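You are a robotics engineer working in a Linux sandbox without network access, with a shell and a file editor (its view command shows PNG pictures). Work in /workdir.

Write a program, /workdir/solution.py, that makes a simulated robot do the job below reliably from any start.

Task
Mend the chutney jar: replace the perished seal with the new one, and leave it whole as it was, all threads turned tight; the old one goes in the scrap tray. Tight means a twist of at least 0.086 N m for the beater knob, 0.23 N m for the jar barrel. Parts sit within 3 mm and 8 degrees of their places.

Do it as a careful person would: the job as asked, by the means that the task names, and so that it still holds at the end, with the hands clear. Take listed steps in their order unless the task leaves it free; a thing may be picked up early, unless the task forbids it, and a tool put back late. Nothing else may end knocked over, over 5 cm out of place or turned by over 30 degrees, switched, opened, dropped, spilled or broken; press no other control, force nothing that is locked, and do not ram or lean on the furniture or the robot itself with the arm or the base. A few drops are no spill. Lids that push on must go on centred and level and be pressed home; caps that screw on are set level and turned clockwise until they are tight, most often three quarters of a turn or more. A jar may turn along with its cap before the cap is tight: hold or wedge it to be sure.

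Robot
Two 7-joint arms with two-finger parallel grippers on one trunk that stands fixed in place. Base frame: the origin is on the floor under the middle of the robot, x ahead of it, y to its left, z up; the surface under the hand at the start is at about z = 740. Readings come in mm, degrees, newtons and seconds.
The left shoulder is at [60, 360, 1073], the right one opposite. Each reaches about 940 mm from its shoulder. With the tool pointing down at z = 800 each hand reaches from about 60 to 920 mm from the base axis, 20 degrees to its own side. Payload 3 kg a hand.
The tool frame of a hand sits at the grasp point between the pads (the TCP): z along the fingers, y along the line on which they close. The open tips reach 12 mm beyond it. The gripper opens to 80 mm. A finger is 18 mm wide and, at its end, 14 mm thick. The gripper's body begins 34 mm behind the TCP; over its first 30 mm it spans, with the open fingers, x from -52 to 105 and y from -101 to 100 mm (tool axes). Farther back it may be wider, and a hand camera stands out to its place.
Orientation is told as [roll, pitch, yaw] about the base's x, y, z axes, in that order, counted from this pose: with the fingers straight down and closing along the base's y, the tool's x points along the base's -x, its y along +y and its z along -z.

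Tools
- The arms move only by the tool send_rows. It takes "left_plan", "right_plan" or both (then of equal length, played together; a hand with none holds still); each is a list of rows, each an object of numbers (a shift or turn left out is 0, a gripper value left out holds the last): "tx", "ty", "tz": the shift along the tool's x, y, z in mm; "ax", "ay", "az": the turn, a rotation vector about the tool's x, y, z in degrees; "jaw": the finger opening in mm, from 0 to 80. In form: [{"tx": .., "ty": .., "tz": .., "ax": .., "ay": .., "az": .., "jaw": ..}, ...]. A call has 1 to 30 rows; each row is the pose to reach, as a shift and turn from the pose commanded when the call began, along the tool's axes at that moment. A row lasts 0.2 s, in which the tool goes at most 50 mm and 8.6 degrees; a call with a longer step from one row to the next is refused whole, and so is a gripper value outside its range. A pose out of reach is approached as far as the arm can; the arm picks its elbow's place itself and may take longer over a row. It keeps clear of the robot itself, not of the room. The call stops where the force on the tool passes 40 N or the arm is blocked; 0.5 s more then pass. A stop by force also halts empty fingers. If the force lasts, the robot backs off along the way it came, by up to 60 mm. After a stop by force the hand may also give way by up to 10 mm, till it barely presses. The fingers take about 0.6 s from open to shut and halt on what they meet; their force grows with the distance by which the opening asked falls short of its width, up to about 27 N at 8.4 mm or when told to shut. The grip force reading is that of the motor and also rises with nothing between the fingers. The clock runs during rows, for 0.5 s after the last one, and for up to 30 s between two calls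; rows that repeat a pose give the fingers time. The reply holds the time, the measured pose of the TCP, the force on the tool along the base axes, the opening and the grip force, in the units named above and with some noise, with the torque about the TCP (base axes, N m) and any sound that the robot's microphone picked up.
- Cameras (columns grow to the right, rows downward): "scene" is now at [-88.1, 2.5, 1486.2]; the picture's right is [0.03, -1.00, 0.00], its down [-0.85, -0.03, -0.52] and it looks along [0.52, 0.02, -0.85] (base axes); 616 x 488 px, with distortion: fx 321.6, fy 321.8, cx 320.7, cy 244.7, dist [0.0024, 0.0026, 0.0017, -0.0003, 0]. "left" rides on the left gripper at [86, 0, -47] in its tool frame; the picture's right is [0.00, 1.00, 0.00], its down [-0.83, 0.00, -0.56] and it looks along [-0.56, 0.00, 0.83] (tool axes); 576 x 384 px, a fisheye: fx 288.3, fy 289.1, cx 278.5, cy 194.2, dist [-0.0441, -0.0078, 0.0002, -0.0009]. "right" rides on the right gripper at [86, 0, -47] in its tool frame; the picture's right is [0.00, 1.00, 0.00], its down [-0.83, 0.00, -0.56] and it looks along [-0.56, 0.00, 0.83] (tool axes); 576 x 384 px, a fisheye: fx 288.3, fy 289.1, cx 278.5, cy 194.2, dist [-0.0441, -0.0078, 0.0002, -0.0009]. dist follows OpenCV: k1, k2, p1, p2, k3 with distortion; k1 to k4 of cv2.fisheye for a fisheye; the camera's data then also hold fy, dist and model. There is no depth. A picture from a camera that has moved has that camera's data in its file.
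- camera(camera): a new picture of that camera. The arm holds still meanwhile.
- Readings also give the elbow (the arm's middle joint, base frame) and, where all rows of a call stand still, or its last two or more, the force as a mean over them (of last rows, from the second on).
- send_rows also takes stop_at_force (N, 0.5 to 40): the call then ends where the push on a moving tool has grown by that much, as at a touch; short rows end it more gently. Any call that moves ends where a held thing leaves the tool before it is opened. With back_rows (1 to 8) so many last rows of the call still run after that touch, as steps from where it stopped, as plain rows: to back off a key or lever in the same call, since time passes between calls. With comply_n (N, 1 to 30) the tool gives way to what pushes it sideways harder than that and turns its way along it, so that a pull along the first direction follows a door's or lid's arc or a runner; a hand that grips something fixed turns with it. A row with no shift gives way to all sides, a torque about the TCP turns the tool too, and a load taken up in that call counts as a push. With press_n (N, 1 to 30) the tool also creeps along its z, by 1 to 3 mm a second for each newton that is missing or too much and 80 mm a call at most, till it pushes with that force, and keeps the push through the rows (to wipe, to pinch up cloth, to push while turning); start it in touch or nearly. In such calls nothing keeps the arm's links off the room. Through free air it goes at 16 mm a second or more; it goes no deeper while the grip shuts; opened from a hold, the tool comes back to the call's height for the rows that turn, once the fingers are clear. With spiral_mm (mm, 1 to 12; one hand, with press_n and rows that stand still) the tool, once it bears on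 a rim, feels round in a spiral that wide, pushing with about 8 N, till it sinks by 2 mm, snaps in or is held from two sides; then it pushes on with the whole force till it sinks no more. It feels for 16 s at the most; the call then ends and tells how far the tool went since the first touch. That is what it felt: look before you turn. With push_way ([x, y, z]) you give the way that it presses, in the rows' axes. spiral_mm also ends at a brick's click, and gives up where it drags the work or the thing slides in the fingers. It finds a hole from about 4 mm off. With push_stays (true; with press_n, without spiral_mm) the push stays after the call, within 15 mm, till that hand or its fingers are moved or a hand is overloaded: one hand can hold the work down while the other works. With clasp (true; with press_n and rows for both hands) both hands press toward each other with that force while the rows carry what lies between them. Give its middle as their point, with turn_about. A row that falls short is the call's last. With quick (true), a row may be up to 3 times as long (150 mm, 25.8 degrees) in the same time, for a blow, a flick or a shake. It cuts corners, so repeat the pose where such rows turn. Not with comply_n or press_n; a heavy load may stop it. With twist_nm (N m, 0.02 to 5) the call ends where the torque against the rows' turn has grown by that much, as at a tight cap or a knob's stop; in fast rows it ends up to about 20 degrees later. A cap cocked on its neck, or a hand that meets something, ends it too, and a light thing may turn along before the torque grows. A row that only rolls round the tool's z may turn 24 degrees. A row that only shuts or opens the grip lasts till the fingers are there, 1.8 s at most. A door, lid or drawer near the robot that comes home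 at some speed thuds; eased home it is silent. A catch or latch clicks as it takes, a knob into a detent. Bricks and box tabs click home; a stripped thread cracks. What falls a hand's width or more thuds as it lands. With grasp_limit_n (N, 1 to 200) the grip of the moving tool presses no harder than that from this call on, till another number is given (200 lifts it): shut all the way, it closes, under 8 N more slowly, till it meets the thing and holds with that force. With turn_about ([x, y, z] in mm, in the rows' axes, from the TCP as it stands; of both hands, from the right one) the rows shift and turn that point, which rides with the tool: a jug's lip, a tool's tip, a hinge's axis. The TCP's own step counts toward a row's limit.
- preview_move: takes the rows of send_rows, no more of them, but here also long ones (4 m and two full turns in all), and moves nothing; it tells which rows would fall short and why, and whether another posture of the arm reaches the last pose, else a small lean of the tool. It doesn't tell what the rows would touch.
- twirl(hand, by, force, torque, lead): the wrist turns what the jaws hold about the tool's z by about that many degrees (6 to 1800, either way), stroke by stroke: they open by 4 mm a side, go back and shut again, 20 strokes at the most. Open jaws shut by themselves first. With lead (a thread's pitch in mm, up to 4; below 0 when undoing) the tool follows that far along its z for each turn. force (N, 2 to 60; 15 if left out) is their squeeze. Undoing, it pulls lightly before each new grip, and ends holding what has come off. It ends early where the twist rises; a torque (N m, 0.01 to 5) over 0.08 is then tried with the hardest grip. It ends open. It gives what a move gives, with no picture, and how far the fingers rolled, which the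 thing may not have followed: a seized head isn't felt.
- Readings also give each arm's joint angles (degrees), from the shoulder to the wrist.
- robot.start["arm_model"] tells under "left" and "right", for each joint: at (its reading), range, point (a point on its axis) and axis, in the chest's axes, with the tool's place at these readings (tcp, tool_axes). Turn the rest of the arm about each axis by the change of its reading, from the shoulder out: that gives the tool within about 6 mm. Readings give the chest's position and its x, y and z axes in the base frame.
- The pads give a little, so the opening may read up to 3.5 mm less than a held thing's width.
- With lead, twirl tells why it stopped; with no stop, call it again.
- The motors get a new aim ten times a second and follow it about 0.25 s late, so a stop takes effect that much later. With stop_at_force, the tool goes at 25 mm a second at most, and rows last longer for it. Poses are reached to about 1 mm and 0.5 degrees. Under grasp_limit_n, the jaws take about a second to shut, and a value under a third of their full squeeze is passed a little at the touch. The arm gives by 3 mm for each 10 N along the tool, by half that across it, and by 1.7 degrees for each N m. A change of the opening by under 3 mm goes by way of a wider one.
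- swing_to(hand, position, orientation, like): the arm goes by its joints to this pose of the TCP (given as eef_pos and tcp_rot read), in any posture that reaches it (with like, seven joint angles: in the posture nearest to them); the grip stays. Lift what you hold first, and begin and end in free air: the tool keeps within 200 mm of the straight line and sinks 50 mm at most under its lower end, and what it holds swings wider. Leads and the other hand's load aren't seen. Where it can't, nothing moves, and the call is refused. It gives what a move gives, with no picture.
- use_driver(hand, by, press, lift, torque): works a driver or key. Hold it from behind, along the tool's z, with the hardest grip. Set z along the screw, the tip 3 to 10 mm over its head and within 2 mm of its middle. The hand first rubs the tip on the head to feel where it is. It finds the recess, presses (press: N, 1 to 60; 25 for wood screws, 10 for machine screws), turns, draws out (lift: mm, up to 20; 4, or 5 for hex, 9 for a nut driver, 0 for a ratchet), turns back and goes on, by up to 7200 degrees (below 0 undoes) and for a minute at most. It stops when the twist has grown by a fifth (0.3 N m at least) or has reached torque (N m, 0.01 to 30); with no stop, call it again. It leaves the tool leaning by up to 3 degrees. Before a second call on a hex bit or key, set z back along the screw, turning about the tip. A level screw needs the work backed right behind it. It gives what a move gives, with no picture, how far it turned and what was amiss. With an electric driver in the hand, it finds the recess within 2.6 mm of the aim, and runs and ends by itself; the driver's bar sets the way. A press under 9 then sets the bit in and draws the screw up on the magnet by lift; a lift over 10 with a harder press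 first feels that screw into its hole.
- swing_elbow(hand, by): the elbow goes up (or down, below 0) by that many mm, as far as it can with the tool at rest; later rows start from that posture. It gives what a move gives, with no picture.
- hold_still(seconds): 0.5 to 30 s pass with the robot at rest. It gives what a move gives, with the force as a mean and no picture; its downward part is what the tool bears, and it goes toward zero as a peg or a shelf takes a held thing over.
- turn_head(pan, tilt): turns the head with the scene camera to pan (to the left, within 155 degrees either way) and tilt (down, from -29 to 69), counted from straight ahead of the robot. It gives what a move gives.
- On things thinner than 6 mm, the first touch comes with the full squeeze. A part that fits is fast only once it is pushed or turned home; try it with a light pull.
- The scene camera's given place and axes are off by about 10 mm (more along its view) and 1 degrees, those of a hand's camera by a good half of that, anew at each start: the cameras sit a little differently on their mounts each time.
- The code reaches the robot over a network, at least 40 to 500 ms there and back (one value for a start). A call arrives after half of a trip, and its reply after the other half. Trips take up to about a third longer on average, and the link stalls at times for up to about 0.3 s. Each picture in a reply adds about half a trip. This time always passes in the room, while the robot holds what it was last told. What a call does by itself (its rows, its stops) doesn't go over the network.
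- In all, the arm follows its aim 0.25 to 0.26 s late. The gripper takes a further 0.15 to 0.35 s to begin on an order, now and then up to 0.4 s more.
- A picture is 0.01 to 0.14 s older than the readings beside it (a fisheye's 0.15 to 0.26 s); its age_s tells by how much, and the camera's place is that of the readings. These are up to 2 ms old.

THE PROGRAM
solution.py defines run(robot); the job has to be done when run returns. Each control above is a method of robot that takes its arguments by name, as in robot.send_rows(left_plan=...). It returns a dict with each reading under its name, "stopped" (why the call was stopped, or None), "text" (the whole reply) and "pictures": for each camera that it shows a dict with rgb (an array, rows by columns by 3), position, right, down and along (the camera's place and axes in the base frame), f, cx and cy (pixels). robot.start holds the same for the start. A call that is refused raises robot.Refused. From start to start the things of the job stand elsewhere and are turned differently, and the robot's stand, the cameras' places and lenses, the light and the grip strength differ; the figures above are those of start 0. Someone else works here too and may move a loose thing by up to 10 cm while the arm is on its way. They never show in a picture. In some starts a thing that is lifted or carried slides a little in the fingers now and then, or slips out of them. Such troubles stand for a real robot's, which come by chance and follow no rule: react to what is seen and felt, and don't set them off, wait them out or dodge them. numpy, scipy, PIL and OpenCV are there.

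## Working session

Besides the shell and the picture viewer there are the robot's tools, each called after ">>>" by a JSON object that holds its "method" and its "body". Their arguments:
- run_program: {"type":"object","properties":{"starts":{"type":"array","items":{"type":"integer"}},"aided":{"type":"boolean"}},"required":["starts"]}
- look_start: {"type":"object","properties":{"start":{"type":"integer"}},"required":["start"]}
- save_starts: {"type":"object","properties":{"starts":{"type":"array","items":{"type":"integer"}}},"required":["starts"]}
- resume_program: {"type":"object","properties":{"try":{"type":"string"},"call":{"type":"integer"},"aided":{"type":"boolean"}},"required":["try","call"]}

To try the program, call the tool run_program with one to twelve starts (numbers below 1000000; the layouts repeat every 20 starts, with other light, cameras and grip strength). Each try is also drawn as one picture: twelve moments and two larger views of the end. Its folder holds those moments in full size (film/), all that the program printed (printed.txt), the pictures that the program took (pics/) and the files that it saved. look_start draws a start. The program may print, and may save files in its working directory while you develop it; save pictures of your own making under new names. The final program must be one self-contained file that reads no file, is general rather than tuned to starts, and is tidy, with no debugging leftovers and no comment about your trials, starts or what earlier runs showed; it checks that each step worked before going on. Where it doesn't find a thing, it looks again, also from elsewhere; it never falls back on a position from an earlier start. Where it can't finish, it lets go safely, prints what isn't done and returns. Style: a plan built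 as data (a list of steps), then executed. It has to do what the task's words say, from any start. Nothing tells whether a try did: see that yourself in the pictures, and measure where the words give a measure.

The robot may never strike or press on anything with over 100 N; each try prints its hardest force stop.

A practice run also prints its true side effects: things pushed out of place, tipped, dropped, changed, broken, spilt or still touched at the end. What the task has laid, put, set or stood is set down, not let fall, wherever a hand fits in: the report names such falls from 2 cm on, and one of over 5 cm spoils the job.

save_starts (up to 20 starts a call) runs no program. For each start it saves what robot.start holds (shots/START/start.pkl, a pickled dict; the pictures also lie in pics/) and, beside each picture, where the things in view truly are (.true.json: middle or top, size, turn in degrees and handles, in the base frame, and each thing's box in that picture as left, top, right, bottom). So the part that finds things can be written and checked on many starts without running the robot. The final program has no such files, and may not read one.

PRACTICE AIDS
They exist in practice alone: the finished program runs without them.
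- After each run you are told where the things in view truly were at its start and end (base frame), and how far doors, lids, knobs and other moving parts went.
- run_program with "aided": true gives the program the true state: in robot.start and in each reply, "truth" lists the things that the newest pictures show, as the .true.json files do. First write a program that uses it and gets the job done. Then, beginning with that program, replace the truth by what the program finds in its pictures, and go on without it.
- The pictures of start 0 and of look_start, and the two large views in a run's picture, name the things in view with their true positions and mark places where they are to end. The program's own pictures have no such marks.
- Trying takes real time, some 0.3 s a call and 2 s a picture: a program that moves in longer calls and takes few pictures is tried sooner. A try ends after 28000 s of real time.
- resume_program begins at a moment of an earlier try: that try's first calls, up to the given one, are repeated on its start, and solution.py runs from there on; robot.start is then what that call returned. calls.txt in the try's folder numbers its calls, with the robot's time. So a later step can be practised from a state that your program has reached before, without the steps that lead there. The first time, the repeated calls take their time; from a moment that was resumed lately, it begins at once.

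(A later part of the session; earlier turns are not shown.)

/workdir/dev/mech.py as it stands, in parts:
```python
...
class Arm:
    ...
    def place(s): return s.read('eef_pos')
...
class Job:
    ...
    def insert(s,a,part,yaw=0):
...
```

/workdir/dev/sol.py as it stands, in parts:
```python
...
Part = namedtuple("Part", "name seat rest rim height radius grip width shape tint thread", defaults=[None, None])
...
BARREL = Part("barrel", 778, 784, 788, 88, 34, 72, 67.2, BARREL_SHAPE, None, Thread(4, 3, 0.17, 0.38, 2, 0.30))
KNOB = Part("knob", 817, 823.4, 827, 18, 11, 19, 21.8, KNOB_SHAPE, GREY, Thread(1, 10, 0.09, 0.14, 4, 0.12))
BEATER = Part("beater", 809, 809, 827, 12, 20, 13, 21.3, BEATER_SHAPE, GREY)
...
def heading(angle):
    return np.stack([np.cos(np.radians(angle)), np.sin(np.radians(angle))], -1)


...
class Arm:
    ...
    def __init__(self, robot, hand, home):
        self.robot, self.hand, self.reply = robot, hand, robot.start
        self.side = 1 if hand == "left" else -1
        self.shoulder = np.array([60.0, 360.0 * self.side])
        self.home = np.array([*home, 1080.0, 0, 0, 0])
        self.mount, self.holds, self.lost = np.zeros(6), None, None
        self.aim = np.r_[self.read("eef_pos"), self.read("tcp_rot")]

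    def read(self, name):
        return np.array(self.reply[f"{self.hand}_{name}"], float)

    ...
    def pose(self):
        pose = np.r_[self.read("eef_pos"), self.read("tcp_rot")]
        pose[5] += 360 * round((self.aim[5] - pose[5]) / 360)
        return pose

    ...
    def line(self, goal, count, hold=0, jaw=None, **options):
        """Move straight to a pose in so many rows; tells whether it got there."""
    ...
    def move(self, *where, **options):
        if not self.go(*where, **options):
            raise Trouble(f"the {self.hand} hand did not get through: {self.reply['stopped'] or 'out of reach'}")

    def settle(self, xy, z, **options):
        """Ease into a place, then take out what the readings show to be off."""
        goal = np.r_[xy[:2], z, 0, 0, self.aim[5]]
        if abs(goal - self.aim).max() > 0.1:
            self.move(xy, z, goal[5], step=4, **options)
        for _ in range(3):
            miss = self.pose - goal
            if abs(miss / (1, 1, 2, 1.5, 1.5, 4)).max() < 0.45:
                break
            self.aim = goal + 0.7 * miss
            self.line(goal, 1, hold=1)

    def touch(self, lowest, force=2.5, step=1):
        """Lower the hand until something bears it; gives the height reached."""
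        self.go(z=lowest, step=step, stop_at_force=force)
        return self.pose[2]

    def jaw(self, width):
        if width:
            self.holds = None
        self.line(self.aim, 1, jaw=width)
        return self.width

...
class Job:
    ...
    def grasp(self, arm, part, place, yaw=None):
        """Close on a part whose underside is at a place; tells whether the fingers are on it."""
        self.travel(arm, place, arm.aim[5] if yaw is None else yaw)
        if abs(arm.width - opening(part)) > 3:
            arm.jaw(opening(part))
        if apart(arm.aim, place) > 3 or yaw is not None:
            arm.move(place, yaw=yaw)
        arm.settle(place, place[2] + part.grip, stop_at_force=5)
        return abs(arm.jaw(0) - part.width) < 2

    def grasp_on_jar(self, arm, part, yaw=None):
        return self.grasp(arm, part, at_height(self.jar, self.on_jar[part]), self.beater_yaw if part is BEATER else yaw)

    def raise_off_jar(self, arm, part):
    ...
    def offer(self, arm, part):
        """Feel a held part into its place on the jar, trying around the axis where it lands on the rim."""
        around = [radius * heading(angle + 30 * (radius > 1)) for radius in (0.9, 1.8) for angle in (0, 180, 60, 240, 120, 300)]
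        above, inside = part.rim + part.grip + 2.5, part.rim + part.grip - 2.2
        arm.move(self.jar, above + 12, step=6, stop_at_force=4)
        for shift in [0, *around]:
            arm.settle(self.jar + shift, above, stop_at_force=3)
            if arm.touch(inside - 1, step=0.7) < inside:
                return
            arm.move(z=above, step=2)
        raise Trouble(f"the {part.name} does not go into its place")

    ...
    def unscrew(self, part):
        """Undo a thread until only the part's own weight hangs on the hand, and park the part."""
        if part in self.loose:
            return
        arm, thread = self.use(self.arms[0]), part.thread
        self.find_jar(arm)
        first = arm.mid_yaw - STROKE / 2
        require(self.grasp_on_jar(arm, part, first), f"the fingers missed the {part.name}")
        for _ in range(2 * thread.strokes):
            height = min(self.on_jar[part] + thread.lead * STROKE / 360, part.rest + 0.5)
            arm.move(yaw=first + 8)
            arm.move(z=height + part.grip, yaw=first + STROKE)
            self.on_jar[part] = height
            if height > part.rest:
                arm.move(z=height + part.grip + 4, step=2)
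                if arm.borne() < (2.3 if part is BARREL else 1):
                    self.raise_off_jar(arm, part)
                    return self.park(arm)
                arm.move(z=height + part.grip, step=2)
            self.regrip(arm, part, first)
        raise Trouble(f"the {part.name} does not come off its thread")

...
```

```bash
cd /workdir && f(){ sed -n $2p runs/017_start$1/log.txt | cut -c1-250 | sed 's/ r \[[-0-9.]*,[-0-9.]*,/ y[/; s/ t [0-9.]* p / /; s/ Tz [-0-9.]*//'; }; f 9 512,568 | grep -v opp | sed 's/TRUTH.*\(hrust[^ ]* [^ ]*\).*/\1/'; f 2 582,636 | grep -v 'stop_: 3\|^[0-9]*  r  \['
```

```text
449  r {stop_: 3} [606.5,29.0,842.4] y[-0.1] F [-0.3,0.5,-0.7] w 22.1 28.9
450  r  [605.4,29.8,842.4] y[-0.1] F [-0.9,0.1,-0.3] w 22.1 29.2
451  r {stop_: 2.5} [605.6,29.8,836.2] y[-0.1] F [-1.0,-0.4,-0.8] w 22.1 29.1
   OFFERED thrust washer [-0.9  0. ]
452  r {stop_: 5} [605.6,30.4,820.1] y[-0.1] F [0.0,0.9,0.0] w 22.1 29.5
453  r {stop_: 2.5} [606.0,31.0,816.8] y[-0.1] F [0.3,-0.1,-0.2] w 22.1 29.0 STOP row 5 
454  r  [606.0,31.0,816.8] y[-0.1] F [-0.1,1.0,0.1] w 38.1 0.0
455  r  [606.4,30.3,857.6] y[-0.1] F [0.4,-1.1,0.3] w 38.1 0.0
>>> slide on the beater
      TRUTH jar holder[607,30,754]y-135t0 jar foot[603,34,790]y-135t0 new seal[607,31,792]y-86t0 jar barrel[499,-349,784]y47t0 tney jar lid[546,-111,759]y109t0 spares board[627,307,751]y-83t0 scrap tray[639,-260,751]y-65t0  jar leaflet[868,276,873]y-
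456  r  [516.6,139.2,858.9] y[-25.1] F [-0.7,0.4,-0.7] w 38.1 0.1
457  r  [517.4,140.2,805.4] y[-25.0] F [-1.0,-0.6,0.6] w 38.1 0.0
458 camera right beater
   search 8 [516.3  139.01 740.  ] 0.82
   FOUND beater [516.3  139.01 740.  ]
459  r  [518.5,139.9,840.6] y[-157.6] F [-0.1,-0.2,0.2] w 38.1 0.1
460  r  [516.5,140.6,805.8] y[-157.9] F [-0.5,-0.7,-0.6] w 38.1 0.2
462  r  [517.4,138.7,840.9] y[21.4] F [-0.1,-0.6,0.6] w 38.1 0.1
463  r  [519.0,140.4,807.3] y[22.0] F [0.2,0.7,0.7] w 38.1 0.2
465  r  [518.4,139.3,839.6] y[-25.6] F [0.6,-0.8,-0.1] w 38.1 0.0
466  r  [516.3,139.1,805.2] y[-25.0] F [0.6,0.8,1.7] w 38.1 0.1
467  r  [516.1,138.7,804.8] y[-25.0] F [0.5,0.7,0.0] w 54.3 0.1
468  r  [515.0,138.8,805.9] y[-24.0] F [0.2,-0.2,-0.3] w 54.3 0.1
469  r {stop_: 5} [517.2,140.4,753.7] y[-24.0] F [-0.7,-1.0,0.7] w 54.3 0.0
470  r  [516.4,139.1,753.6] y[-24.0] F [-1.4,-0.6,-0.1] w 54.3 0.1
471  r  [516.3,138.1,753.6] y[-24.0] F [0.6,-0.6,0.6] w 54.3 0.0
472  r  [516.4,139.1,752.5] y[-24.0] F [0.1,0.0,0.6] w 54.3 0.1
473  r  [515.3,138.7,752.6] y[-24.0] F [-0.2,0.0,-0.2] w 21.3 29.0
474  r {stop_: 8} [514.8,138.7,763.6] y[-24.0] F [-0.8,-0.5,0.3] w 21.2 29.1
475  r  [517.1,139.0,858.9] y[-24.0] F [0.1,-0.3,-0.8] w 21.2 29.2
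476  r  [605.5,30.6,860.9] y[-0.3] F [0.1,0.5,-0.9] w 21.2 29.1
477  r  [606.4,30.2,865.7] y[0.1] F [0.4,-0.7,-0.7] w 21.2 29.0
478 camera right jar_held
   search 8 [606.25  30.34 778.  ] 0.66
   FOUND jar [606.25  30.34 778.  ]
479  r  [605.4,30.0,864.1] y[-4.8] F [-0.1,0.3,-0.9] w 21.2 28.9
480  r {stop_: 4} [604.6,31.3,853.9] y[-4.8] F [-0.1,-0.1,-0.6] w 20.8 29.2
481  r {stop_: 3} [605.5,31.8,841.7] y[-4.8] F [0.6,0.0,0.4] w 20.8 29.5
482  r  [606.4,29.6,842.3] y[-5.3] F [0.1,-0.3,0.4] w 20.8 28.9
483  r  [606.0,31.1,842.2] y[-4.8] F [-0.3,-0.6,-0.4] w 20.8 29.2
484  r  [606.1,30.1,842.0] y[-4.8] F [-1.0,0.3,-0.5] w 20.8 29.2
485  r {stop_: 2.5} [605.8,29.9,835.6] y[-4.8] F [0.0,0.1,-0.4] w 20.8 29.1
   OFFERED beater [0. 0.]
486  r {stop_: 5} [605.9,29.9,826.0] y[-4.8] F [0.3,-0.2,-0.5] w 20.8 28.9
487  r {stop_: 2.5} [605.9,29.7,823.9] y[-4.8] F [-0.3,-0.8,-0.2] w 20.8 29.0 STOP row 4 
488  r {stop_: 6} [605.5,29.7,823.9] y[-4.8] F [0.2,0.7,1.3] w 20.8 28.3 STOP row 4 
489  r  [605.5,29.7,823.9] y[-4.8] F [0.0,0.7,0.7] w 54.1 0.1
490  r  [604.4,29.6,828.3] y[-4.8] F [0.4,0.3,-0.6] w 54.1 0.1
491  r  [604.6,28.9,842.9] y[-5.2] F [-0.3,-0.2,-0.2] w 54.1 0.0
492  r {stop_: 5} [605.8,30.2,822.5] y[-5.3] F [-0.5,-0.5,-0.3] w 54.1 0.1
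493  r  [605.9,30.4,822.0] y[-4.9] F [0.2,-0.4,0.3] w 54.1 0.0
494  r  [606.0,30.4,822.1] y[-4.9] F [0.2,-0.7,1.0] w 21.5 29.5
495  r  [606.0,30.4,822.1] y[-4.9] F [0.6,-0.5,-0.1] w 54.4 0.2
496  r  [606.1,29.2,858.3] y[-4.9] F [0.4,0.2,-0.8] w 54.4 0.0
>>> screw on the knob
504  r {stop_: 2.5} [764.7,-70.4,845.4] y[-150.3] F [-0.3,-0.1,0.3] w 21.8 32.2 STOP row 7 
510  r {stop_: 2.5} [761.9,-69.5,844.5] y[-150.0] F [1.8,-1.7,1.4] w 21.8 32.3
515  r {stop_: 2.5} [763.5,-69.4,845.1] y[-150.5] F [0.0,-0.5,0.0] w 21.8 31.9 STOP row 9 
518  r {stop_: 2.5} [762.8,-70.1,844.6] y[-150.5] F [0.3,-0.6,-0.5] w 21.8 32.7 STOP row 9 
523  r {stop_: 2.5} [763.9,-69.0,845.2] y[-150.3] F [-0.1,0.2,0.9] w 21.8 31.8 STOP row 9 
529  r {stop_: 2.5} [763.9,-71.4,846.0] y[-150.0] F [0.8,0.0,0.8] w 21.8 32.9 STOP row 9 
534  r {stop_: 2.5} [764.2,-68.8,845.7] y[-150.5] F [0.1,0.3,0.3] w 21.8 32.0 STOP row 8 
540  r {stop_: 2.5} [761.7,-70.2,844.0] y[-150.1] F [-0.4,0.8,0.3] w 21.8 31.6 STOP row 9 
546  r {stop_: 2.5} [763.2,-67.7,845.5] y[-150.1] F [-0.4,-0.6,0.7] w 21.8 31.8 STOP row 7 
549  r {stop_: 2.5} [763.7,-71.1,845.3] y[-150.1] F [-1.2,0.3,0.3] w 21.8 32.5 STOP row 9 
552  r {stop_: 2.5} [762.0,-69.4,843.4] y[-150.1] F [0.0,0.4,-0.6] w 21.8 32.1
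   OFFERED knob [-1.56  0.9 ]
553  r {stop_: 2.5} [762.1,-69.7,842.2] y[-150.1] F [0.0,-1.0,0.5] w 21.8 31.8 STOP row 4 
554  r {twist: 0.09} [762.0,-69.4,841.5] y[-39.2] F [0.1,-0.4,0.2] w 21.9 31.7
```

```bash
cd /workdir && python3 - <<'E'
s=open('dev/sol.py').read()
def rep(a,b,n=1):
    global s
    assert s.count(a)==n,(a,s.count(a)); s=s.replace(a,b)
rep("part.rim + part.grip - 2.2","part.rim + part.grip - 2.4")
rep("if arm.touch(inside - 1, step=0.7) < inside:","if arm.touch(inside - 2, step=0.7) < inside:")
rep("""        self.mount, self.holds, self.lost = np.zeros(6), None, None
""","""        self.mount, self.holds, self.lost = np.zeros(6), None, None
        self.off_centre = 0.0   # of the hold, across the line on which the fingers close
""")
rep("""        return abs(arm.jaw(0) - part.width) < 2

""","""        arm.jaw(0)
        arm.off_centre = (arm.pose - arm.aim)[:2] @ heading(arm.aim[5])
        return abs(arm.width - part.width) < 2

""")
rep("""        arm.move(self.jar, above + 12, step=6, stop_at_force=4)
        for shift in [0, *around]:
            arm.settle(self.jar + shift, above, stop_at_force=3)""","""        centre = self.jar + arm.off_centre * heading(arm.aim[5])
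        arm.move(centre, above + 12, step=6, stop_at_force=4)
        for shift in [0, *around]:
            arm.settle(centre + shift, above, stop_at_force=3)""")
rep("""            self.line(goal, 1, hold=1)
""","""            self.line(goal, 1, hold=1)
""")
rep("arm.off_centre = (arm.pose - arm.aim)[:2] @ heading(arm.aim[5])","arm.off_centre = (arm.pose[:2] - place[:2]) @ heading(arm.aim[5])")
rep('Part("knob", 817, 823.4, 827','Part("knob", 817, 822.8, 827')
rep("part.rest + 0.5)","part.rest + 1)")
rep("if height > part.rest:","if height > part.rest + 0.5:")
open('dev/sol.py','w').write(s)
E
python3 -c "
import sys; sys.path.insert(0,'dev'); import launch, sol"
```

```text
(no output)
```

>>> {"method": "run_program", "body": {"starts": [0,1,3,4,6,7,8,12,13,15,17,19], "aided": true}}

```text
start 0: the program ran to its end; ended at 716 s after 459 calls; force stops 0; side effects: none; picture: runs/018_start0/film.png
truly, at the start (base frame, mm): jar holder middle [465.0, -62.0, 754.0], turned -64.0 degrees; jar foot middle [460.0, -64.0, 790.0], turned -64.0 degrees; new seal middle [555.0, 230.0, 760.0], turned -116.0 degrees; jar barrel middle [465.0, -62.0, 822.0], turned -64.0 degrees; chutney jar lid middle [465.0, -62.0, 879.0], turned -64.0 degrees; scrap top [646.0, -69.0, 744.0], turned -49.0 degrees; chutney jar leaflet middle [834.0, 221.0, 873.0], turned -91.0 degrees; spares board middle [555.0, 230.0, 751.0], turned -116.0 degrees; scrap tray middle [646.0, -69.0, 751.0], turned -49.0 degrees
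truly, at the end (base frame, mm): jar holder middle [465.0, -62.0, 754.0], turned -64.0 degrees; jar foot middle [460.0, -64.0, 790.0], turned -65.0 degrees; jar barrel middle [465.0, -62.0, 822.0], turned -63.0 degrees; chutney jar lid middle [465.0, -62.0, 879.0], turned -173.0 degrees; perished seal middle [645.0, -70.0, 748.0], turned -63.0 degrees; scrap top [646.0, -69.0, 744.0], turned -49.0 degrees
tw0.15|tw0.38|The jar is mended. ; real min 14

start 1: the program ran to its end; ended at 808 s after 492 calls; force stops 0; side effects: none; picture: runs/018_start1/film.png
truly, at the start (base frame, mm): jar holder middle [600.0, 134.0, 754.0], turned -50.0 degrees; jar foot middle [596.0, 131.0, 790.0], turned -50.0 degrees; new seal middle [540.0, 417.0, 760.0], turned -92.0 degrees; jar barrel middle [600.0, 134.0, 822.0], turned -50.0 degrees; chutney jar lid middle [600.0, 134.0, 879.0], turned -50.0 degrees; scrap top [579.0, -172.0, 744.0], turned -126.0 degrees; spares board middle [540.0, 417.0, 751.0], turned -92.0 degrees; scrap tray middle [579.0, -172.0, 751.0], turned -126.0 degrees
truly, at the end (base frame, mm): jar holder middle [600.0, 134.0, 754.0], turned -50.0 degrees; jar foot middle [596.0, 131.0, 790.0], turned -51.0 degrees; new seal middle [599.0, 134.0, 792.0], turned -93.0 degrees; nylon washer middle [599.0, 134.0, 800.0], turned -53.0 degrees; thrust washer middle [600.0, 134.0, 806.0], turned -56.0 degrees; wire beater middle [600.0, 134.0, 815.0], turned -58.0 degrees; beater knob middle [599.0, 134.0, 826.0], turned 33.0 degrees; jar barrel middle [599.0, 134.0, 822.0], turned -62.0 degrees; chutney jar lid middle [599.0, 134.0, 879.0], turned -175.0 degrees; perished seal middle [578.0, -174.0, 748.0], turned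 -76.0 degrees; scrap top [578.0, -173.0, 744.0], turned -126.0 degrees; spares board middle [540.0, 416.0, 751.0], turned -92.0 degrees; scrap tray middle [578.0, -173.0, 751.0], turned -126.0 degrees
tw0.14|tw0.38|The jar is mended. ; real min 16

start 3: the program ran to its end; ended at 840 s after 460 calls; force stops 0; side effects: none; picture: runs/018_start3/film.png
truly, at the start (base frame, mm): jar holder middle [650.0, -94.0, 754.0], turned -128.0 degrees; jar foot middle [646.0, -91.0, 790.0], turned -128.0 degrees; new seal middle [666.0, 204.0, 760.0], turned -108.0 degrees; jar barrel middle [650.0, -94.0, 822.0], turned -128.0 degrees; chutney jar lid middle [650.0, -94.0, 879.0], turned -128.0 degrees; scrap top [678.0, -320.0, 744.0], turned -79.0 degrees; scrap tray middle [678.0, -320.0, 751.0], turned -79.0 degrees; spares board middle [666.0, 204.0, 751.0], turned -108.0 degrees
truly, at the end (base frame, mm): jar holder middle [650.0, -94.0, 754.0], turned -128.0 degrees; jar foot middle [646.0, -91.0, 790.0], turned -130.0 degrees; new seal middle [650.0, -94.0, 792.0], turned -109.0 degrees; nylon washer middle [650.0, -94.0, 800.0], turned -129.0 degrees; thrust washer middle [649.0, -94.0, 806.0], turned -129.0 degrees; wire beater middle [650.0, -95.0, 815.0], turned -136.0 degrees; beater knob middle [650.0, -94.0, 826.0], turned -42.0 degrees; jar barrel middle [650.0, -94.0, 822.0], turned -117.0 degrees; chutney jar lid middle [650.0, -94.0, 879.0], turned 122.0 degrees; perished seal middle [673.0, -323.0, 748.0], turned -38.0 degrees; scrap top [677.0, -320.0, 744.0], turned -79.0 degrees; scrap tray middle [677.0, -320.0, 751.0], turned -79.0 degrees
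tw0.17|tw0.38|The jar is mended. ; real min 17

start 4: the program ran to its end; ended at 949 s after 494 calls; force stops 0; side effects: none; picture: runs/018_start4/film.png
truly, at the start (base frame, mm): jar holder middle [726.0, -49.0, 754.0], turned -56.0 degrees; jar foot middle [722.0, -51.0, 790.0], turned -56.0 degrees; new seal middle [711.0, 297.0, 760.0], turned -91.0 degrees; jar barrel middle [726.0, -49.0, 822.0], turned -56.0 degrees; chutney jar lid middle [726.0, -49.0, 879.0], turned -56.0 degrees; scrap top [721.0, -269.0, 744.0], turned -118.0 degrees; spares board middle [711.0, 297.0, 751.0], turned -91.0 degrees; scrap tray middle [721.0, -269.0, 751.0], turned -118.0 degrees
truly, at the end (base frame, mm): jar holder middle [726.0, -49.0, 754.0], turned -56.0 degrees; jar foot middle [722.0, -51.0, 790.0], turned -57.0 degrees; new seal middle [726.0, -49.0, 792.0], turned -91.0 degrees; jar barrel middle [726.0, -49.0, 822.0], turned -45.0 degrees; chutney jar lid middle [726.0, -49.0, 879.0], turned -172.0 degrees; perished seal middle [719.0, -268.0, 748.0], turned -25.0 degrees; scrap top [721.0, -269.0, 744.0], turned -118.0 degrees
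the beater stops 10 mm off its place|tw0.16|tw0.39|The jar is mended. ; real min 19

start 6: the program ran to its end; ended at 499 s after 308 calls; force stops 1, the hardest at 41 N; side effects: none; picture: runs/018_start6/film.png
truly, at the start (base frame, mm): jar holder middle [645.0, -47.0, 754.0], turned -149.0 degrees; jar foot middle [642.0, -42.0, 790.0], turned -149.0 degrees; new seal middle [710.0, 250.0, 760.0], turned -80.0 degrees; jar barrel middle [645.0, -47.0, 822.0], turned -149.0 degrees; chutney jar lid middle [645.0, -47.0, 879.0], turned -149.0 degrees; scrap top [753.0, -302.0, 744.0], turned -84.0 degrees; spares board middle [710.0, 250.0, 751.0], turned -80.0 degrees; scrap tray middle [753.0, -302.0, 751.0], turned -84.0 degrees
truly, at the end (base frame, mm): jar holder middle [645.0, -47.0, 754.0], turned -148.0 degrees; jar foot middle [641.0, -43.0, 790.0], turned -149.0 degrees; new seal middle [643.0, -48.0, 792.0], turned -82.0 degrees; nylon washer middle [682.0, -220.0, 743.0], turned 5.0 degrees; thrust washer middle [682.0, 80.0, 743.0], turned -171.0 degrees; wire beater middle [601.0, -179.0, 746.0], turned -135.0 degrees; beater knob middle [754.0, -187.0, 749.0], turned 11.0 degrees; jar barrel middle [604.0, -328.0, 784.0], turned 39.0 degrees; chutney jar lid middle [592.0, 100.0, 759.0], turned 129.0 degrees; perished seal middle [752.0, -302.0, 748.0], turned 5.0 degrees; scrap top [753.0, -304.0, 744.0], turned -84.0 degrees
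the right hand did not get through: stopped in row 6 (right hand): the|the right hand did not get through: stopped in row 6 (right hand): the|the right hand did not get through: stopped in row 6 (right hand): the|the right hand did not get through: stopped in row 6 (right hand): the|the right hand did not get through: stopped in row 6 (right hand): the|the right hand did not get through: stopped in row 5 (right hand): the|the right hand did not get through: stopped in row 6 (right hand): the|Not done: slide on the nylon washer, slide on the thrust washer, slide ; real min 9

start 7: the program ran to its end; ended at 858 s after 510 calls; force stops 0; side effects: none; picture: runs/018_start7/film.png
truly, at the start (base frame, mm): jar holder middle [701.0, 121.0, 754.0], turned -123.0 degrees; jar foot middle [697.0, 124.0, 790.0], turned -123.0 degrees; new seal middle [716.0, 377.0, 760.0], turned -82.0 degrees; jar barrel middle [701.0, 121.0, 822.0], turned -123.0 degrees; chutney jar lid middle [701.0, 121.0, 879.0], turned -123.0 degrees; scrap top [677.0, -134.0, 744.0], turned -71.0 degrees; scrap tray middle [677.0, -134.0, 751.0], turned -71.0 degrees; spares board middle [716.0, 377.0, 751.0], turned -82.0 degrees
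truly, at the end (base frame, mm): jar holder middle [700.0, 121.0, 754.0], turned -123.0 degrees; jar foot middle [697.0, 124.0, 790.0], turned -125.0 degrees; jar barrel middle [700.0, 121.0, 822.0], turned 36.0 degrees; chutney jar lid middle [700.0, 121.0, 879.0], turned -12.0 degrees; perished seal middle [676.0, -136.0, 748.0], turned -153.0 degrees; scrap top [677.0, -135.0, 744.0], turned -71.0 degrees
tw0.15|tw0.39|The jar is mended. ; real min 17

start 8: the program ran to its end; ended at 1024 s after 545 calls; force stops 1, the hardest at 40 N; side effects: none; picture: runs/018_start8/film.png
truly, at the start (base frame, mm): jar holder middle [550.0, 73.0, 754.0], turned -109.0 degrees; jar foot middle [545.0, 74.0, 790.0], turned -109.0 degrees; new seal middle [570.0, 257.0, 760.0], turned -104.0 degrees; jar barrel middle [550.0, 73.0, 822.0], turned -109.0 degrees; chutney jar lid middle [550.0, 73.0, 879.0], turned -109.0 degrees; scrap top [608.0, -317.0, 744.0], turned -72.0 degrees; spares board middle [570.0, 257.0, 751.0], turned -104.0 degrees; scrap tray middle [608.0, -317.0, 751.0], turned -72.0 degrees; chutney jar leaflet middle [779.0, 261.0, 873.0], turned -81.0 degrees
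truly, at the end (base frame, mm): jar holder middle [550.0, 73.0, 754.0], turned -110.0 degrees; jar foot middle [545.0, 75.0, 790.0], turned -112.0 degrees; new seal middle [549.0, 74.0, 792.0], turned -106.0 degrees; nylon washer middle [549.0, 74.0, 800.0], turned -113.0 degrees; thrust washer middle [549.0, 73.0, 806.0], turned -125.0 degrees; wire beater middle [549.0, 74.0, 815.0], turned -108.0 degrees; beater knob middle [549.0, 73.0, 826.0], turned -29.0 degrees; jar barrel middle [549.0, 73.0, 822.0], turned -128.0 degrees; chutney jar lid middle [549.0, 73.0, 879.0], turned 134.0 degrees; perished seal middle [606.0, -317.0, 748.0], turned -110.0 degrees; scrap top [608.0, -317.0, 744.0], turned -72.0 degrees; scrap tray middle [608.0, -317.0, 751.0], turned -72.0 degrees
the nylon washer stops 18 mm off its place|the nylon washer stops 19 mm off its place|tw0.22|tw0.41|The jar is mended. ; real min 19

start 12: the program ran to its end; ended at 843 s after 458 calls; force stops 0; side effects: none; picture: runs/018_start12/film.png
truly, at the start (base frame, mm): jar holder middle [621.0, 117.0, 754.0], turned -79.0 degrees; jar foot middle [616.0, 116.0, 790.0], turned -79.0 degrees; new seal middle [669.0, 302.0, 760.0], turned -76.0 degrees; jar barrel middle [621.0, 117.0, 822.0], turned -79.0 degrees; chutney jar lid middle [621.0, 117.0, 879.0], turned -79.0 degrees; scrap top [629.0, -68.0, 744.0], turned -163.0 degrees; spares board middle [669.0, 302.0, 751.0], turned -76.0 degrees; scrap tray middle [629.0, -68.0, 751.0], turned -163.0 degrees
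truly, at the end (base frame, mm): jar holder middle [620.0, 117.0, 754.0], turned -79.0 degrees; jar foot middle [616.0, 116.0, 790.0], turned -81.0 degrees; jar barrel middle [620.0, 117.0, 822.0], turned 87.0 degrees; chutney jar lid middle [620.0, 117.0, 879.0], turned 29.0 degrees; perished seal middle [630.0, -66.0, 748.0], turned -80.0 degrees; scrap top [629.0, -68.0, 744.0], turned -163.0 degrees
tw0.18|tw0.39|The jar is mended. ; real min 16

start 13: the program ran to its end; ended at 721 s after 472 calls; force stops 0; side effects: none; picture: runs/018_start13/film.png
truly, at the start (base frame, mm): jar holder middle [412.0, 97.0, 754.0], turned -132.0 degrees; jar foot middle [408.0, 100.0, 790.0], turned -132.0 degrees; new seal middle [523.0, 405.0, 760.0], turned -103.0 degrees; jar barrel middle [412.0, 97.0, 822.0], turned -132.0 degrees; chutney jar lid middle [412.0, 97.0, 879.0], turned -132.0 degrees; scrap top [566.0, -132.0, 744.0], turned -92.0 degrees; spares board middle [523.0, 405.0, 751.0], turned -103.0 degrees; chutney jar leaflet middle [794.0, 309.0, 873.0], turned -95.0 degrees; scrap tray middle [566.0, -132.0, 751.0], turned -92.0 degrees
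truly, at the end (base frame, mm): jar holder middle [412.0, 97.0, 754.0], turned -137.0 degrees; jar foot middle [408.0, 101.0, 790.0], turned -138.0 degrees; new seal middle [412.0, 97.0, 792.0], turned -102.0 degrees; nylon washer middle [411.0, 97.0, 800.0], turned -131.0 degrees; thrust washer middle [412.0, 97.0, 806.0], turned -131.0 degrees; wire beater middle [412.0, 97.0, 815.0], turned -131.0 degrees; beater knob middle [412.0, 97.0, 826.0], turned -62.0 degrees; jar barrel middle [412.0, 97.0, 822.0], turned -167.0 degrees; chutney jar lid middle [412.0, 97.0, 879.0], turned 117.0 degrees; perished seal middle [562.0, -132.0, 748.0], turned -130.0 degrees; scrap top [566.0, -132.0, 744.0], turned -92.0 degrees; spares board middle [523.0, 405.0, 751.0], turned -103.0 degrees; scrap tray middle [566.0, -132.0, 751.0], turned -92.0 degrees
tw0.16|tw0.44|The jar is mended. ; real min 15

start 15: the program ran to its end; ended at 875 s after 577 calls; force stops 0; side effects: none; picture: runs/018_start15/film.png
truly, at the start (base frame, mm): jar holder middle [473.0, -5.0, 754.0], turned -150.0 degrees; jar foot middle [471.0, -1.0, 790.0], turned -150.0 degrees; new seal middle [605.0, 246.0, 760.0], turned -111.0 degrees; jar barrel middle [473.0, -5.0, 822.0], turned -150.0 degrees; chutney jar lid middle [473.0, -5.0, 879.0], turned -150.0 degrees; scrap top [592.0, -271.0, 744.0], turned -81.0 degrees; scrap tray middle [592.0, -271.0, 751.0], turned -81.0 degrees; spares board middle [605.0, 246.0, 751.0], turned -111.0 degrees; chutney jar leaflet middle [843.0, 121.0, 873.0], turned -76.0 degrees
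truly, at the end (base frame, mm): jar holder middle [473.0, -5.0, 754.0], turned -150.0 degrees; jar foot middle [471.0, -1.0, 790.0], turned -151.0 degrees; new seal middle [473.0, -4.0, 792.0], turned -113.0 degrees; nylon washer middle [473.0, -4.0, 800.0], turned -153.0 degrees; thrust washer middle [473.0, -4.0, 806.0], turned -154.0 degrees; wire beater middle [473.0, -5.0, 815.0], turned 114.0 degrees; beater knob middle [473.0, -5.0, 826.0], turned -70.0 degrees; jar barrel middle [473.0, -5.0, 822.0], turned -155.0 degrees; chutney jar lid middle [473.0, -5.0, 879.0], turned 100.0 degrees; perished seal middle [591.0, -270.0, 748.0], turned -154.0 degrees; scrap top [592.0, -271.0, 744.0], turned -81.0 degrees; scrap tray middle [592.0, -271.0, 751.0], turned -81.0 degrees
tw0.14|tw0.38|The jar is mended. ; real min 17

start 17: the program ran to its end; ended at 823 s after 479 calls; force stops 0; side effects: none; picture: runs/018_start17/film.png
truly, at the start (base frame, mm): jar holder middle [694.0, 79.0, 754.0], turned -127.0 degrees; jar foot middle [690.0, 82.0, 790.0], turned -127.0 degrees; new seal middle [682.0, 358.0, 760.0], turned -91.0 degrees; jar barrel middle [694.0, 79.0, 822.0], turned -127.0 degrees; chutney jar lid middle [694.0, 79.0, 879.0], turned -127.0 degrees; scrap top [691.0, -194.0, 744.0], turned -109.0 degrees; spares board middle [682.0, 358.0, 751.0], turned -91.0 degrees; scrap tray middle [691.0, -194.0, 751.0], turned -109.0 degrees
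truly, at the end (base frame, mm): jar holder middle [694.0, 79.0, 754.0], turned -127.0 degrees; jar foot middle [690.0, 82.0, 790.0], turned -129.0 degrees; jar barrel middle [694.0, 79.0, 822.0], turned 41.0 degrees; chutney jar lid middle [694.0, 79.0, 879.0], turned -13.0 degrees; perished seal middle [688.0, -194.0, 748.0], turned -131.0 degrees; scrap top [691.0, -194.0, 744.0], turned -109.0 degrees
the right hand did not get through: stopped in row 5 (right hand): the|tw0.15|tw0.39|The jar is mended. ; real min 16

start 19: the program ran to its end; ended at 783 s after 460 calls; force stops 0; side effects: none; picture: runs/018_start19/film.png
truly, at the start (base frame, mm): jar holder middle [547.0, -3.0, 754.0], turned -34.0 degrees; jar foot middle [544.0, -7.0, 790.0], turned -34.0 degrees; new seal middle [547.0, 221.0, 760.0], turned -87.0 degrees; jar barrel middle [547.0, -3.0, 822.0], turned -34.0 degrees; chutney jar lid middle [547.0, -3.0, 879.0], turned -34.0 degrees; scrap top [613.0, -286.0, 744.0], turned -114.0 degrees; spares board middle [547.0, 221.0, 751.0], turned -87.0 degrees; scrap tray middle [613.0, -286.0, 751.0], turned -114.0 degrees; chutney jar leaflet middle [841.0, 210.0, 873.0], turned -94.0 degrees
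truly, at the end (base frame, mm): jar holder middle [547.0, -3.0, 754.0], turned -34.0 degrees; jar foot middle [544.0, -7.0, 790.0], turned -36.0 degrees; new seal middle [547.0, -3.0, 792.0], turned -90.0 degrees; jar barrel middle [547.0, -3.0, 822.0], turned -43.0 degrees; chutney jar lid middle [547.0, -3.0, 879.0], turned -146.0 degrees; perished seal middle [612.0, -286.0, 748.0], turned -6.0 degrees; scrap top [613.0, -286.0, 744.0], turned -114.0 degrees; scrap tray middle [613.0, -286.0, 751.0], turned -114.0 degrees
tw0.23|tw0.41|The jar is mended. ; real min 16
```

```bash
cd /workdir && cat > lg <<'E'
#!/bin/bash
# lg run start range
sed -n $3p /workdir/runs/$1_start$2/log.txt | grep -v TRUTH | sed 's/ t [0-9.]* p / /; s/ e \[[-0-9,]*\]//; s/ Tz -\?0.0[0-9]*//' | cut -c1-${4:-140}
E
chmod +x lg; grep -n '>>>\|search 1' runs/018_start6/log.txt | cut -c1-100 | tail -22; n=$(grep -n '>>> slide on the nylon' runs/018_start6/log.txt | cut -d: -f1); ./lg 018 6 $((n-45)),$((n+50))
```

```text
1:>>> survey
6:>>> calibrate
32:>>> pull off the lid
61:>>> unscrew the barrel
101:>>> unscrew the knob
189:>>> lift off the beater
212:>>> lift off the thrust washer
233:>>> lift off the nylon washer
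253:>>> scrap the perished seal
282:>>> slide on the new seal
290:   search 100 [711.06 250.24 756.  ] 0.8
318:>>> slide on the nylon washer
332:>>>   the right hand did not get through: stopped in row 6 (right hand): the force on the tool c
341:>>>   the right hand did not get through: stopped in row 6 (right hand): the force on the tool c
350:>>>   the right hand did not get through: stopped in row 6 (right hand): the force on the tool c
359:>>>   the right hand did not get through: stopped in row 6 (right hand): the force on the tool c
368:>>>   the right hand did not get through: stopped in row 6 (right hand): the force on the tool c
377:>>>   the right hand did not get through: stopped in row 5 (right hand): the force on the tool c
386:>>>   the right hand did not get through: stopped in row 6 (right hand): the force on the tool c
392:>>> Not done: slide on the nylon washer, slide on the thrust washer, slide on the beater, screw 
232  r  [751.6,-303.0,874.6] r [-0.4,0.4,149.4] F [-0.1,0.6,-0.6] w 19.0 32.9
233  r  [752.4,-301.8,769.4] r [-0.4,0.3,150.0] F [0.4,-0.3,0.6] w 19.0 33.1
234  r {stop_: 2.5} [752.6,-301.8,756.5] r [-0.3,0.3,150.0] F [0.2,-0.1,0.3] w 19.0 33.3 STOP row 14 
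235  r  [752.6,-301.7,756.5] r [-0.3,0.3,150.0] F [0.7,-0.1,-0.3] w 34.0 0.0
236  r  [752.3,-303.4,782.4] r [-0.4,0.4,150.0] F [-0.6,-0.1,0.4] w 34.0 0.1
237  r  [752.4,-301.7,807.0] r [-0.4,0.3,150.0] F [-0.1,-0.5,-0.7] w 34.0 0.0
238 camera right perished
   search 8 [ 752.31 -302.89  744.  ] 0.75
   FOUND perished seal [ 752.31 -302.89  744.  ]
>>> slide on the new seal
239  r  [750.1,-301.0,978.8] r [-0.4,0.4,150.0] F [-0.3,-0.8,-0.6] w 34.0 0.0
240 swing r  [429.8,-379.4,1079.6] r [0.0,-0.1,0.0] F [-1.2,-0.2,-0.7] w 34.0 0.1
241  l  [698.3,240.8,941.0] r [0.0,-0.2,0.1] F [-0.7,0.7,0.7] w 80.0 0.1
242  l  [699.1,239.0,821.8] r [0.0,-0.2,0.1] F [0.4,-0.5,-0.8] w 80.0 0.0
243 camera left new
   search 8 [697.12 237.18 756.  ] 0.0
   search 100 [711.06 250.24 756.  ] 0.8
244  l  [699.5,238.3,859.5] r [0.0,-0.2,0.1] F [-0.3,0.2,0.2] w 80.0 0.1
245  l  [713.6,250.7,859.4] r [-0.1,-0.1,0.0] F [1.3,-0.5,-0.5] w 80.0 0.2
246  l  [712.5,250.9,820.4] r [0.0,-0.2,0.1] F [-0.7,-0.9,-0.1] w 80.0 0.1
247 camera left new
   search 8 [710.78 250.24 756.  ] 0.78
   FOUND new seal [710.78 250.24 756.  ]
248  l  [712.5,251.0,820.5] r [0.0,-0.2,0.1] F [0.2,-0.1,-0.5] w 34.3 0.1
249  l {stop_: 5} [713.0,251.5,770.6] r [0.0,-0.2,0.1] F [-0.2,0.7,-0.5] w 34.3 0.0
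250  l  [711.6,250.7,768.9] r [0.0,-0.2,0.1] F [0.3,0.5,-0.7] w 34.3 0.0
251  l  [710.7,250.8,769.0] r [0.0,-0.2,0.1] F [0.2,0.2,0.2] w 34.3 0.1
252  l  [710.6,249.6,769.2] r [0.0,0.3,0.1] F [-0.1,0.4,0.3] w 34.3 0.0
253  l  [710.8,250.0,769.8] r [0.0,0.3,0.1] F [1.1,-0.1,-0.2] w 18.9 33.1
254  l {stop_: 8} [710.6,249.6,780.9] r [0.0,0.3,0.1] F [-0.9,0.0,-0.5] w 18.9 33.0
255  l  [711.0,249.5,859.8] r [0.0,0.4,0.1] F [-0.4,0.9,0.5] w 18.9 32.6
256  l  [643.4,-48.8,860.0] r [0.2,0.3,-0.2] F [0.4,0.8,0.6] w 18.9 32.8
257  l  [643.5,-48.6,866.1] r [0.1,0.3,-0.3] F [-0.7,-0.9,0.2] w 18.9 32.4
258 camera left jar_held
   search 8 [644.06 -47.54 778.4 ] 0.7
   FOUND jar [644.06 -47.54 778.4 ]
259  l {stop_: 4} [644.0,-47.8,855.4] r [0.1,0.3,-0.3] F [0.1,0.0,0.8] w 18.9 33.0
260  l {stop_: 3} [643.9,-47.5,843.0] r [0.1,0.2,-0.3] F [-0.1,0.2,1.2] w 18.9 32.7
261  l {stop_: 2.5} [643.4,-48.2,836.3] r [0.1,0.3,-0.3] F [0.7,0.7,0.0] w 18.9 33.0
   OFFERED new seal [0.02 0.  ]
262  l {stop_: 8} [643.2,-47.7,803.7] r [0.1,0.3,-0.3] F [0.8,-0.3,0.9] w 18.9 32.8
263  l {stop_: 2.5} [643.2,-47.6,801.1] r [0.1,0.3,-0.3] F [0.6,-0.4,0.8] w 18.9 33.0 STOP row 6 
264  l  [643.2,-47.6,801.0] r [0.1,0.3,-0.3] F [0.0,0.1,0.7] w 33.9 0.0
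265  l  [643.5,-47.0,859.1] r [0.1,0.3,-0.3] F [0.0,-0.4,0.1] w 33.9 0.0
>>> slide on the nylon washer
266  l  [643.7,-46.6,980.3] r [0.1,0.3,-0.3] F [-0.3,-0.5,-0.3] w 33.9 0.0
267 swing l  [379.8,559.6,1080.6] r [-0.2,-0.2,-0.2] F [-0.7,0.3,1.1] w 33.9 0.1
268  r  [679.2,-224.1,939.2] r [0.0,0.0,150.4] F [-0.1,0.1,0.7] w 34.0 0.1
269  r  [679.1,-222.6,801.9] r [-0.2,0.1,150.1] F [-0.3,0.9,0.1] w 34.0 0.0
270 camera right nylon
   search 8 [ 682.22 -220.57  740.  ] 0.86
271  r  [682.1,-220.4,801.9] r [-0.2,0.1,150.0] F [-0.4,0.5,0.5] w 34.0 0.0
272 camera right nylon
   search 8 [ 682.27 -220.89  740.  ] 0.86
   FOUND nylon washer [ 682.27 -220.89  740.  ]
273  r  [682.1,-220.4,802.0] r [-0.2,0.1,150.0] F [0.2,-0.1,0.7] w 42.2 0.0
274  r {stop_: 5} [682.3,-220.4,788.5] r [0.3,0.1,150.1] F [-0.4,-0.1,-0.4] w 42.2 0.1 STOP row 6 
>>>   the right hand did not get through: stopped in row 6 (right hand): the force on the tool changed by as much as was asked; the commande
275  r  [682.4,-220.4,788.7] r [0.2,0.1,150.0] F [-0.3,0.0,-0.4] w 44.3 0.1
276  l  [379.8,559.9,1079.9] r [-0.2,0.0,-0.1] F [0.6,1.6,-0.4] w 43.8 0.0
277  r  [681.5,-220.2,800.9] r [0.1,0.1,150.0] F [0.6,-0.6,0.0] w 44.3 0.1
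278 camera right nylon
   search 8 [ 682.24 -220.59  740.  ] 0.86
   FOUND nylon washer [ 682.24 -220.59  740.  ]
279  r {stop_: 5} [682.6,-220.0,787.4] r [0.5,0.1,150.1] F [0.8,-0.1,0.4] w 44.3 0.0 STOP row 6 
>>>   the right hand did not get through: stopped in row 6 (right hand): the force on the tool changed by as much as was asked; the commande
280  r  [682.7,-220.1,787.6] r [0.4,0.1,150.0] F [0.2,0.1,1.2] w 44.3 0.1
281  l  [379.7,559.9,1079.9] r [-0.2,0.0,-0.1] F [0.1,0.8,-0.4] w 43.8 0.0
282  r  [682.2,-220.5,801.5] r [0.1,0.1,150.0] F [-0.2,0.3,1.2] w 44.3 0.1
283 camera right nylon
   search 8 [ 682.26 -220.77  740.  ] 0.86
   FOUND nylon washer [ 682.26 -220.77  740.  ]
284  r {stop_: 5} [682.1,-220.5,787.5] r [0.5,0.1,150.1] F [1.1,0.1,1.7] w 44.3 0.1 STOP row 6 
>>>   the right hand did not get through: stopped in row 6 (right hand): the force on the tool changed by as much as was asked; the commande
285  r  [682.2,-220.8,787.7] r [0.4,0.1,150.0] F [-0.7,0.6,1.8] w 44.3 0.0
286  l  [379.7,559.9,1079.9] r [-0.2,0.0,-0.1] F [0.2,0.0,-0.5] w 43.8 0.0
287  r  [683.2,-221.6,801.2] r [0.1,0.1,150.0] F [0.4,-0.3,0.7] w 44.3 0.1
288 camera right nylon
   search 8 [ 682.21 -220.72  740.  ] 0.86
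   FOUND nylon washer [ 682.21 -220.72  740.  ]
289  r {stop_: 5} [682.9,-220.7,787.0] r [0.6,0.1,150.0] F [-0.4,0.2,-0.4] w 44.3 0.1 STOP row 6 
>>>   the right hand did not get through: stopped in row 6 (right hand): the force on the tool changed by as much as was asked; the commande
290  r  [682.9,-221.5,787.8] r [0.3,-0.1,149.9] F [0.4,0.9,1.4] w 44.3 0.0
291  l  [379.7,559.9,1079.9] r [-0.2,0.0,-0.1] F [-0.2,-0.2,0.7] w 43.8 0.0
292  r  [683.4,-220.7,801.6] r [0.0,0.1,150.0] F [1.2,0.2,0.0] w 44.3 0.0
293 camera right nylon
   search 8 [ 681.94 -220.68  740.  ] 0.86
   FOUND nylon washer [ 681.94 -220.68  740.  ]
294  r {stop_: 5} [682.5,-220.9,787.5] r [0.2,0.0,150.0] F [0.2,0.2,-0.1] w 44.3 0.1 STOP row 6 
>>>   the right hand did not get through: stopped in row 6 (right hand): the force on the tool changed by as much as was asked; the commande
```

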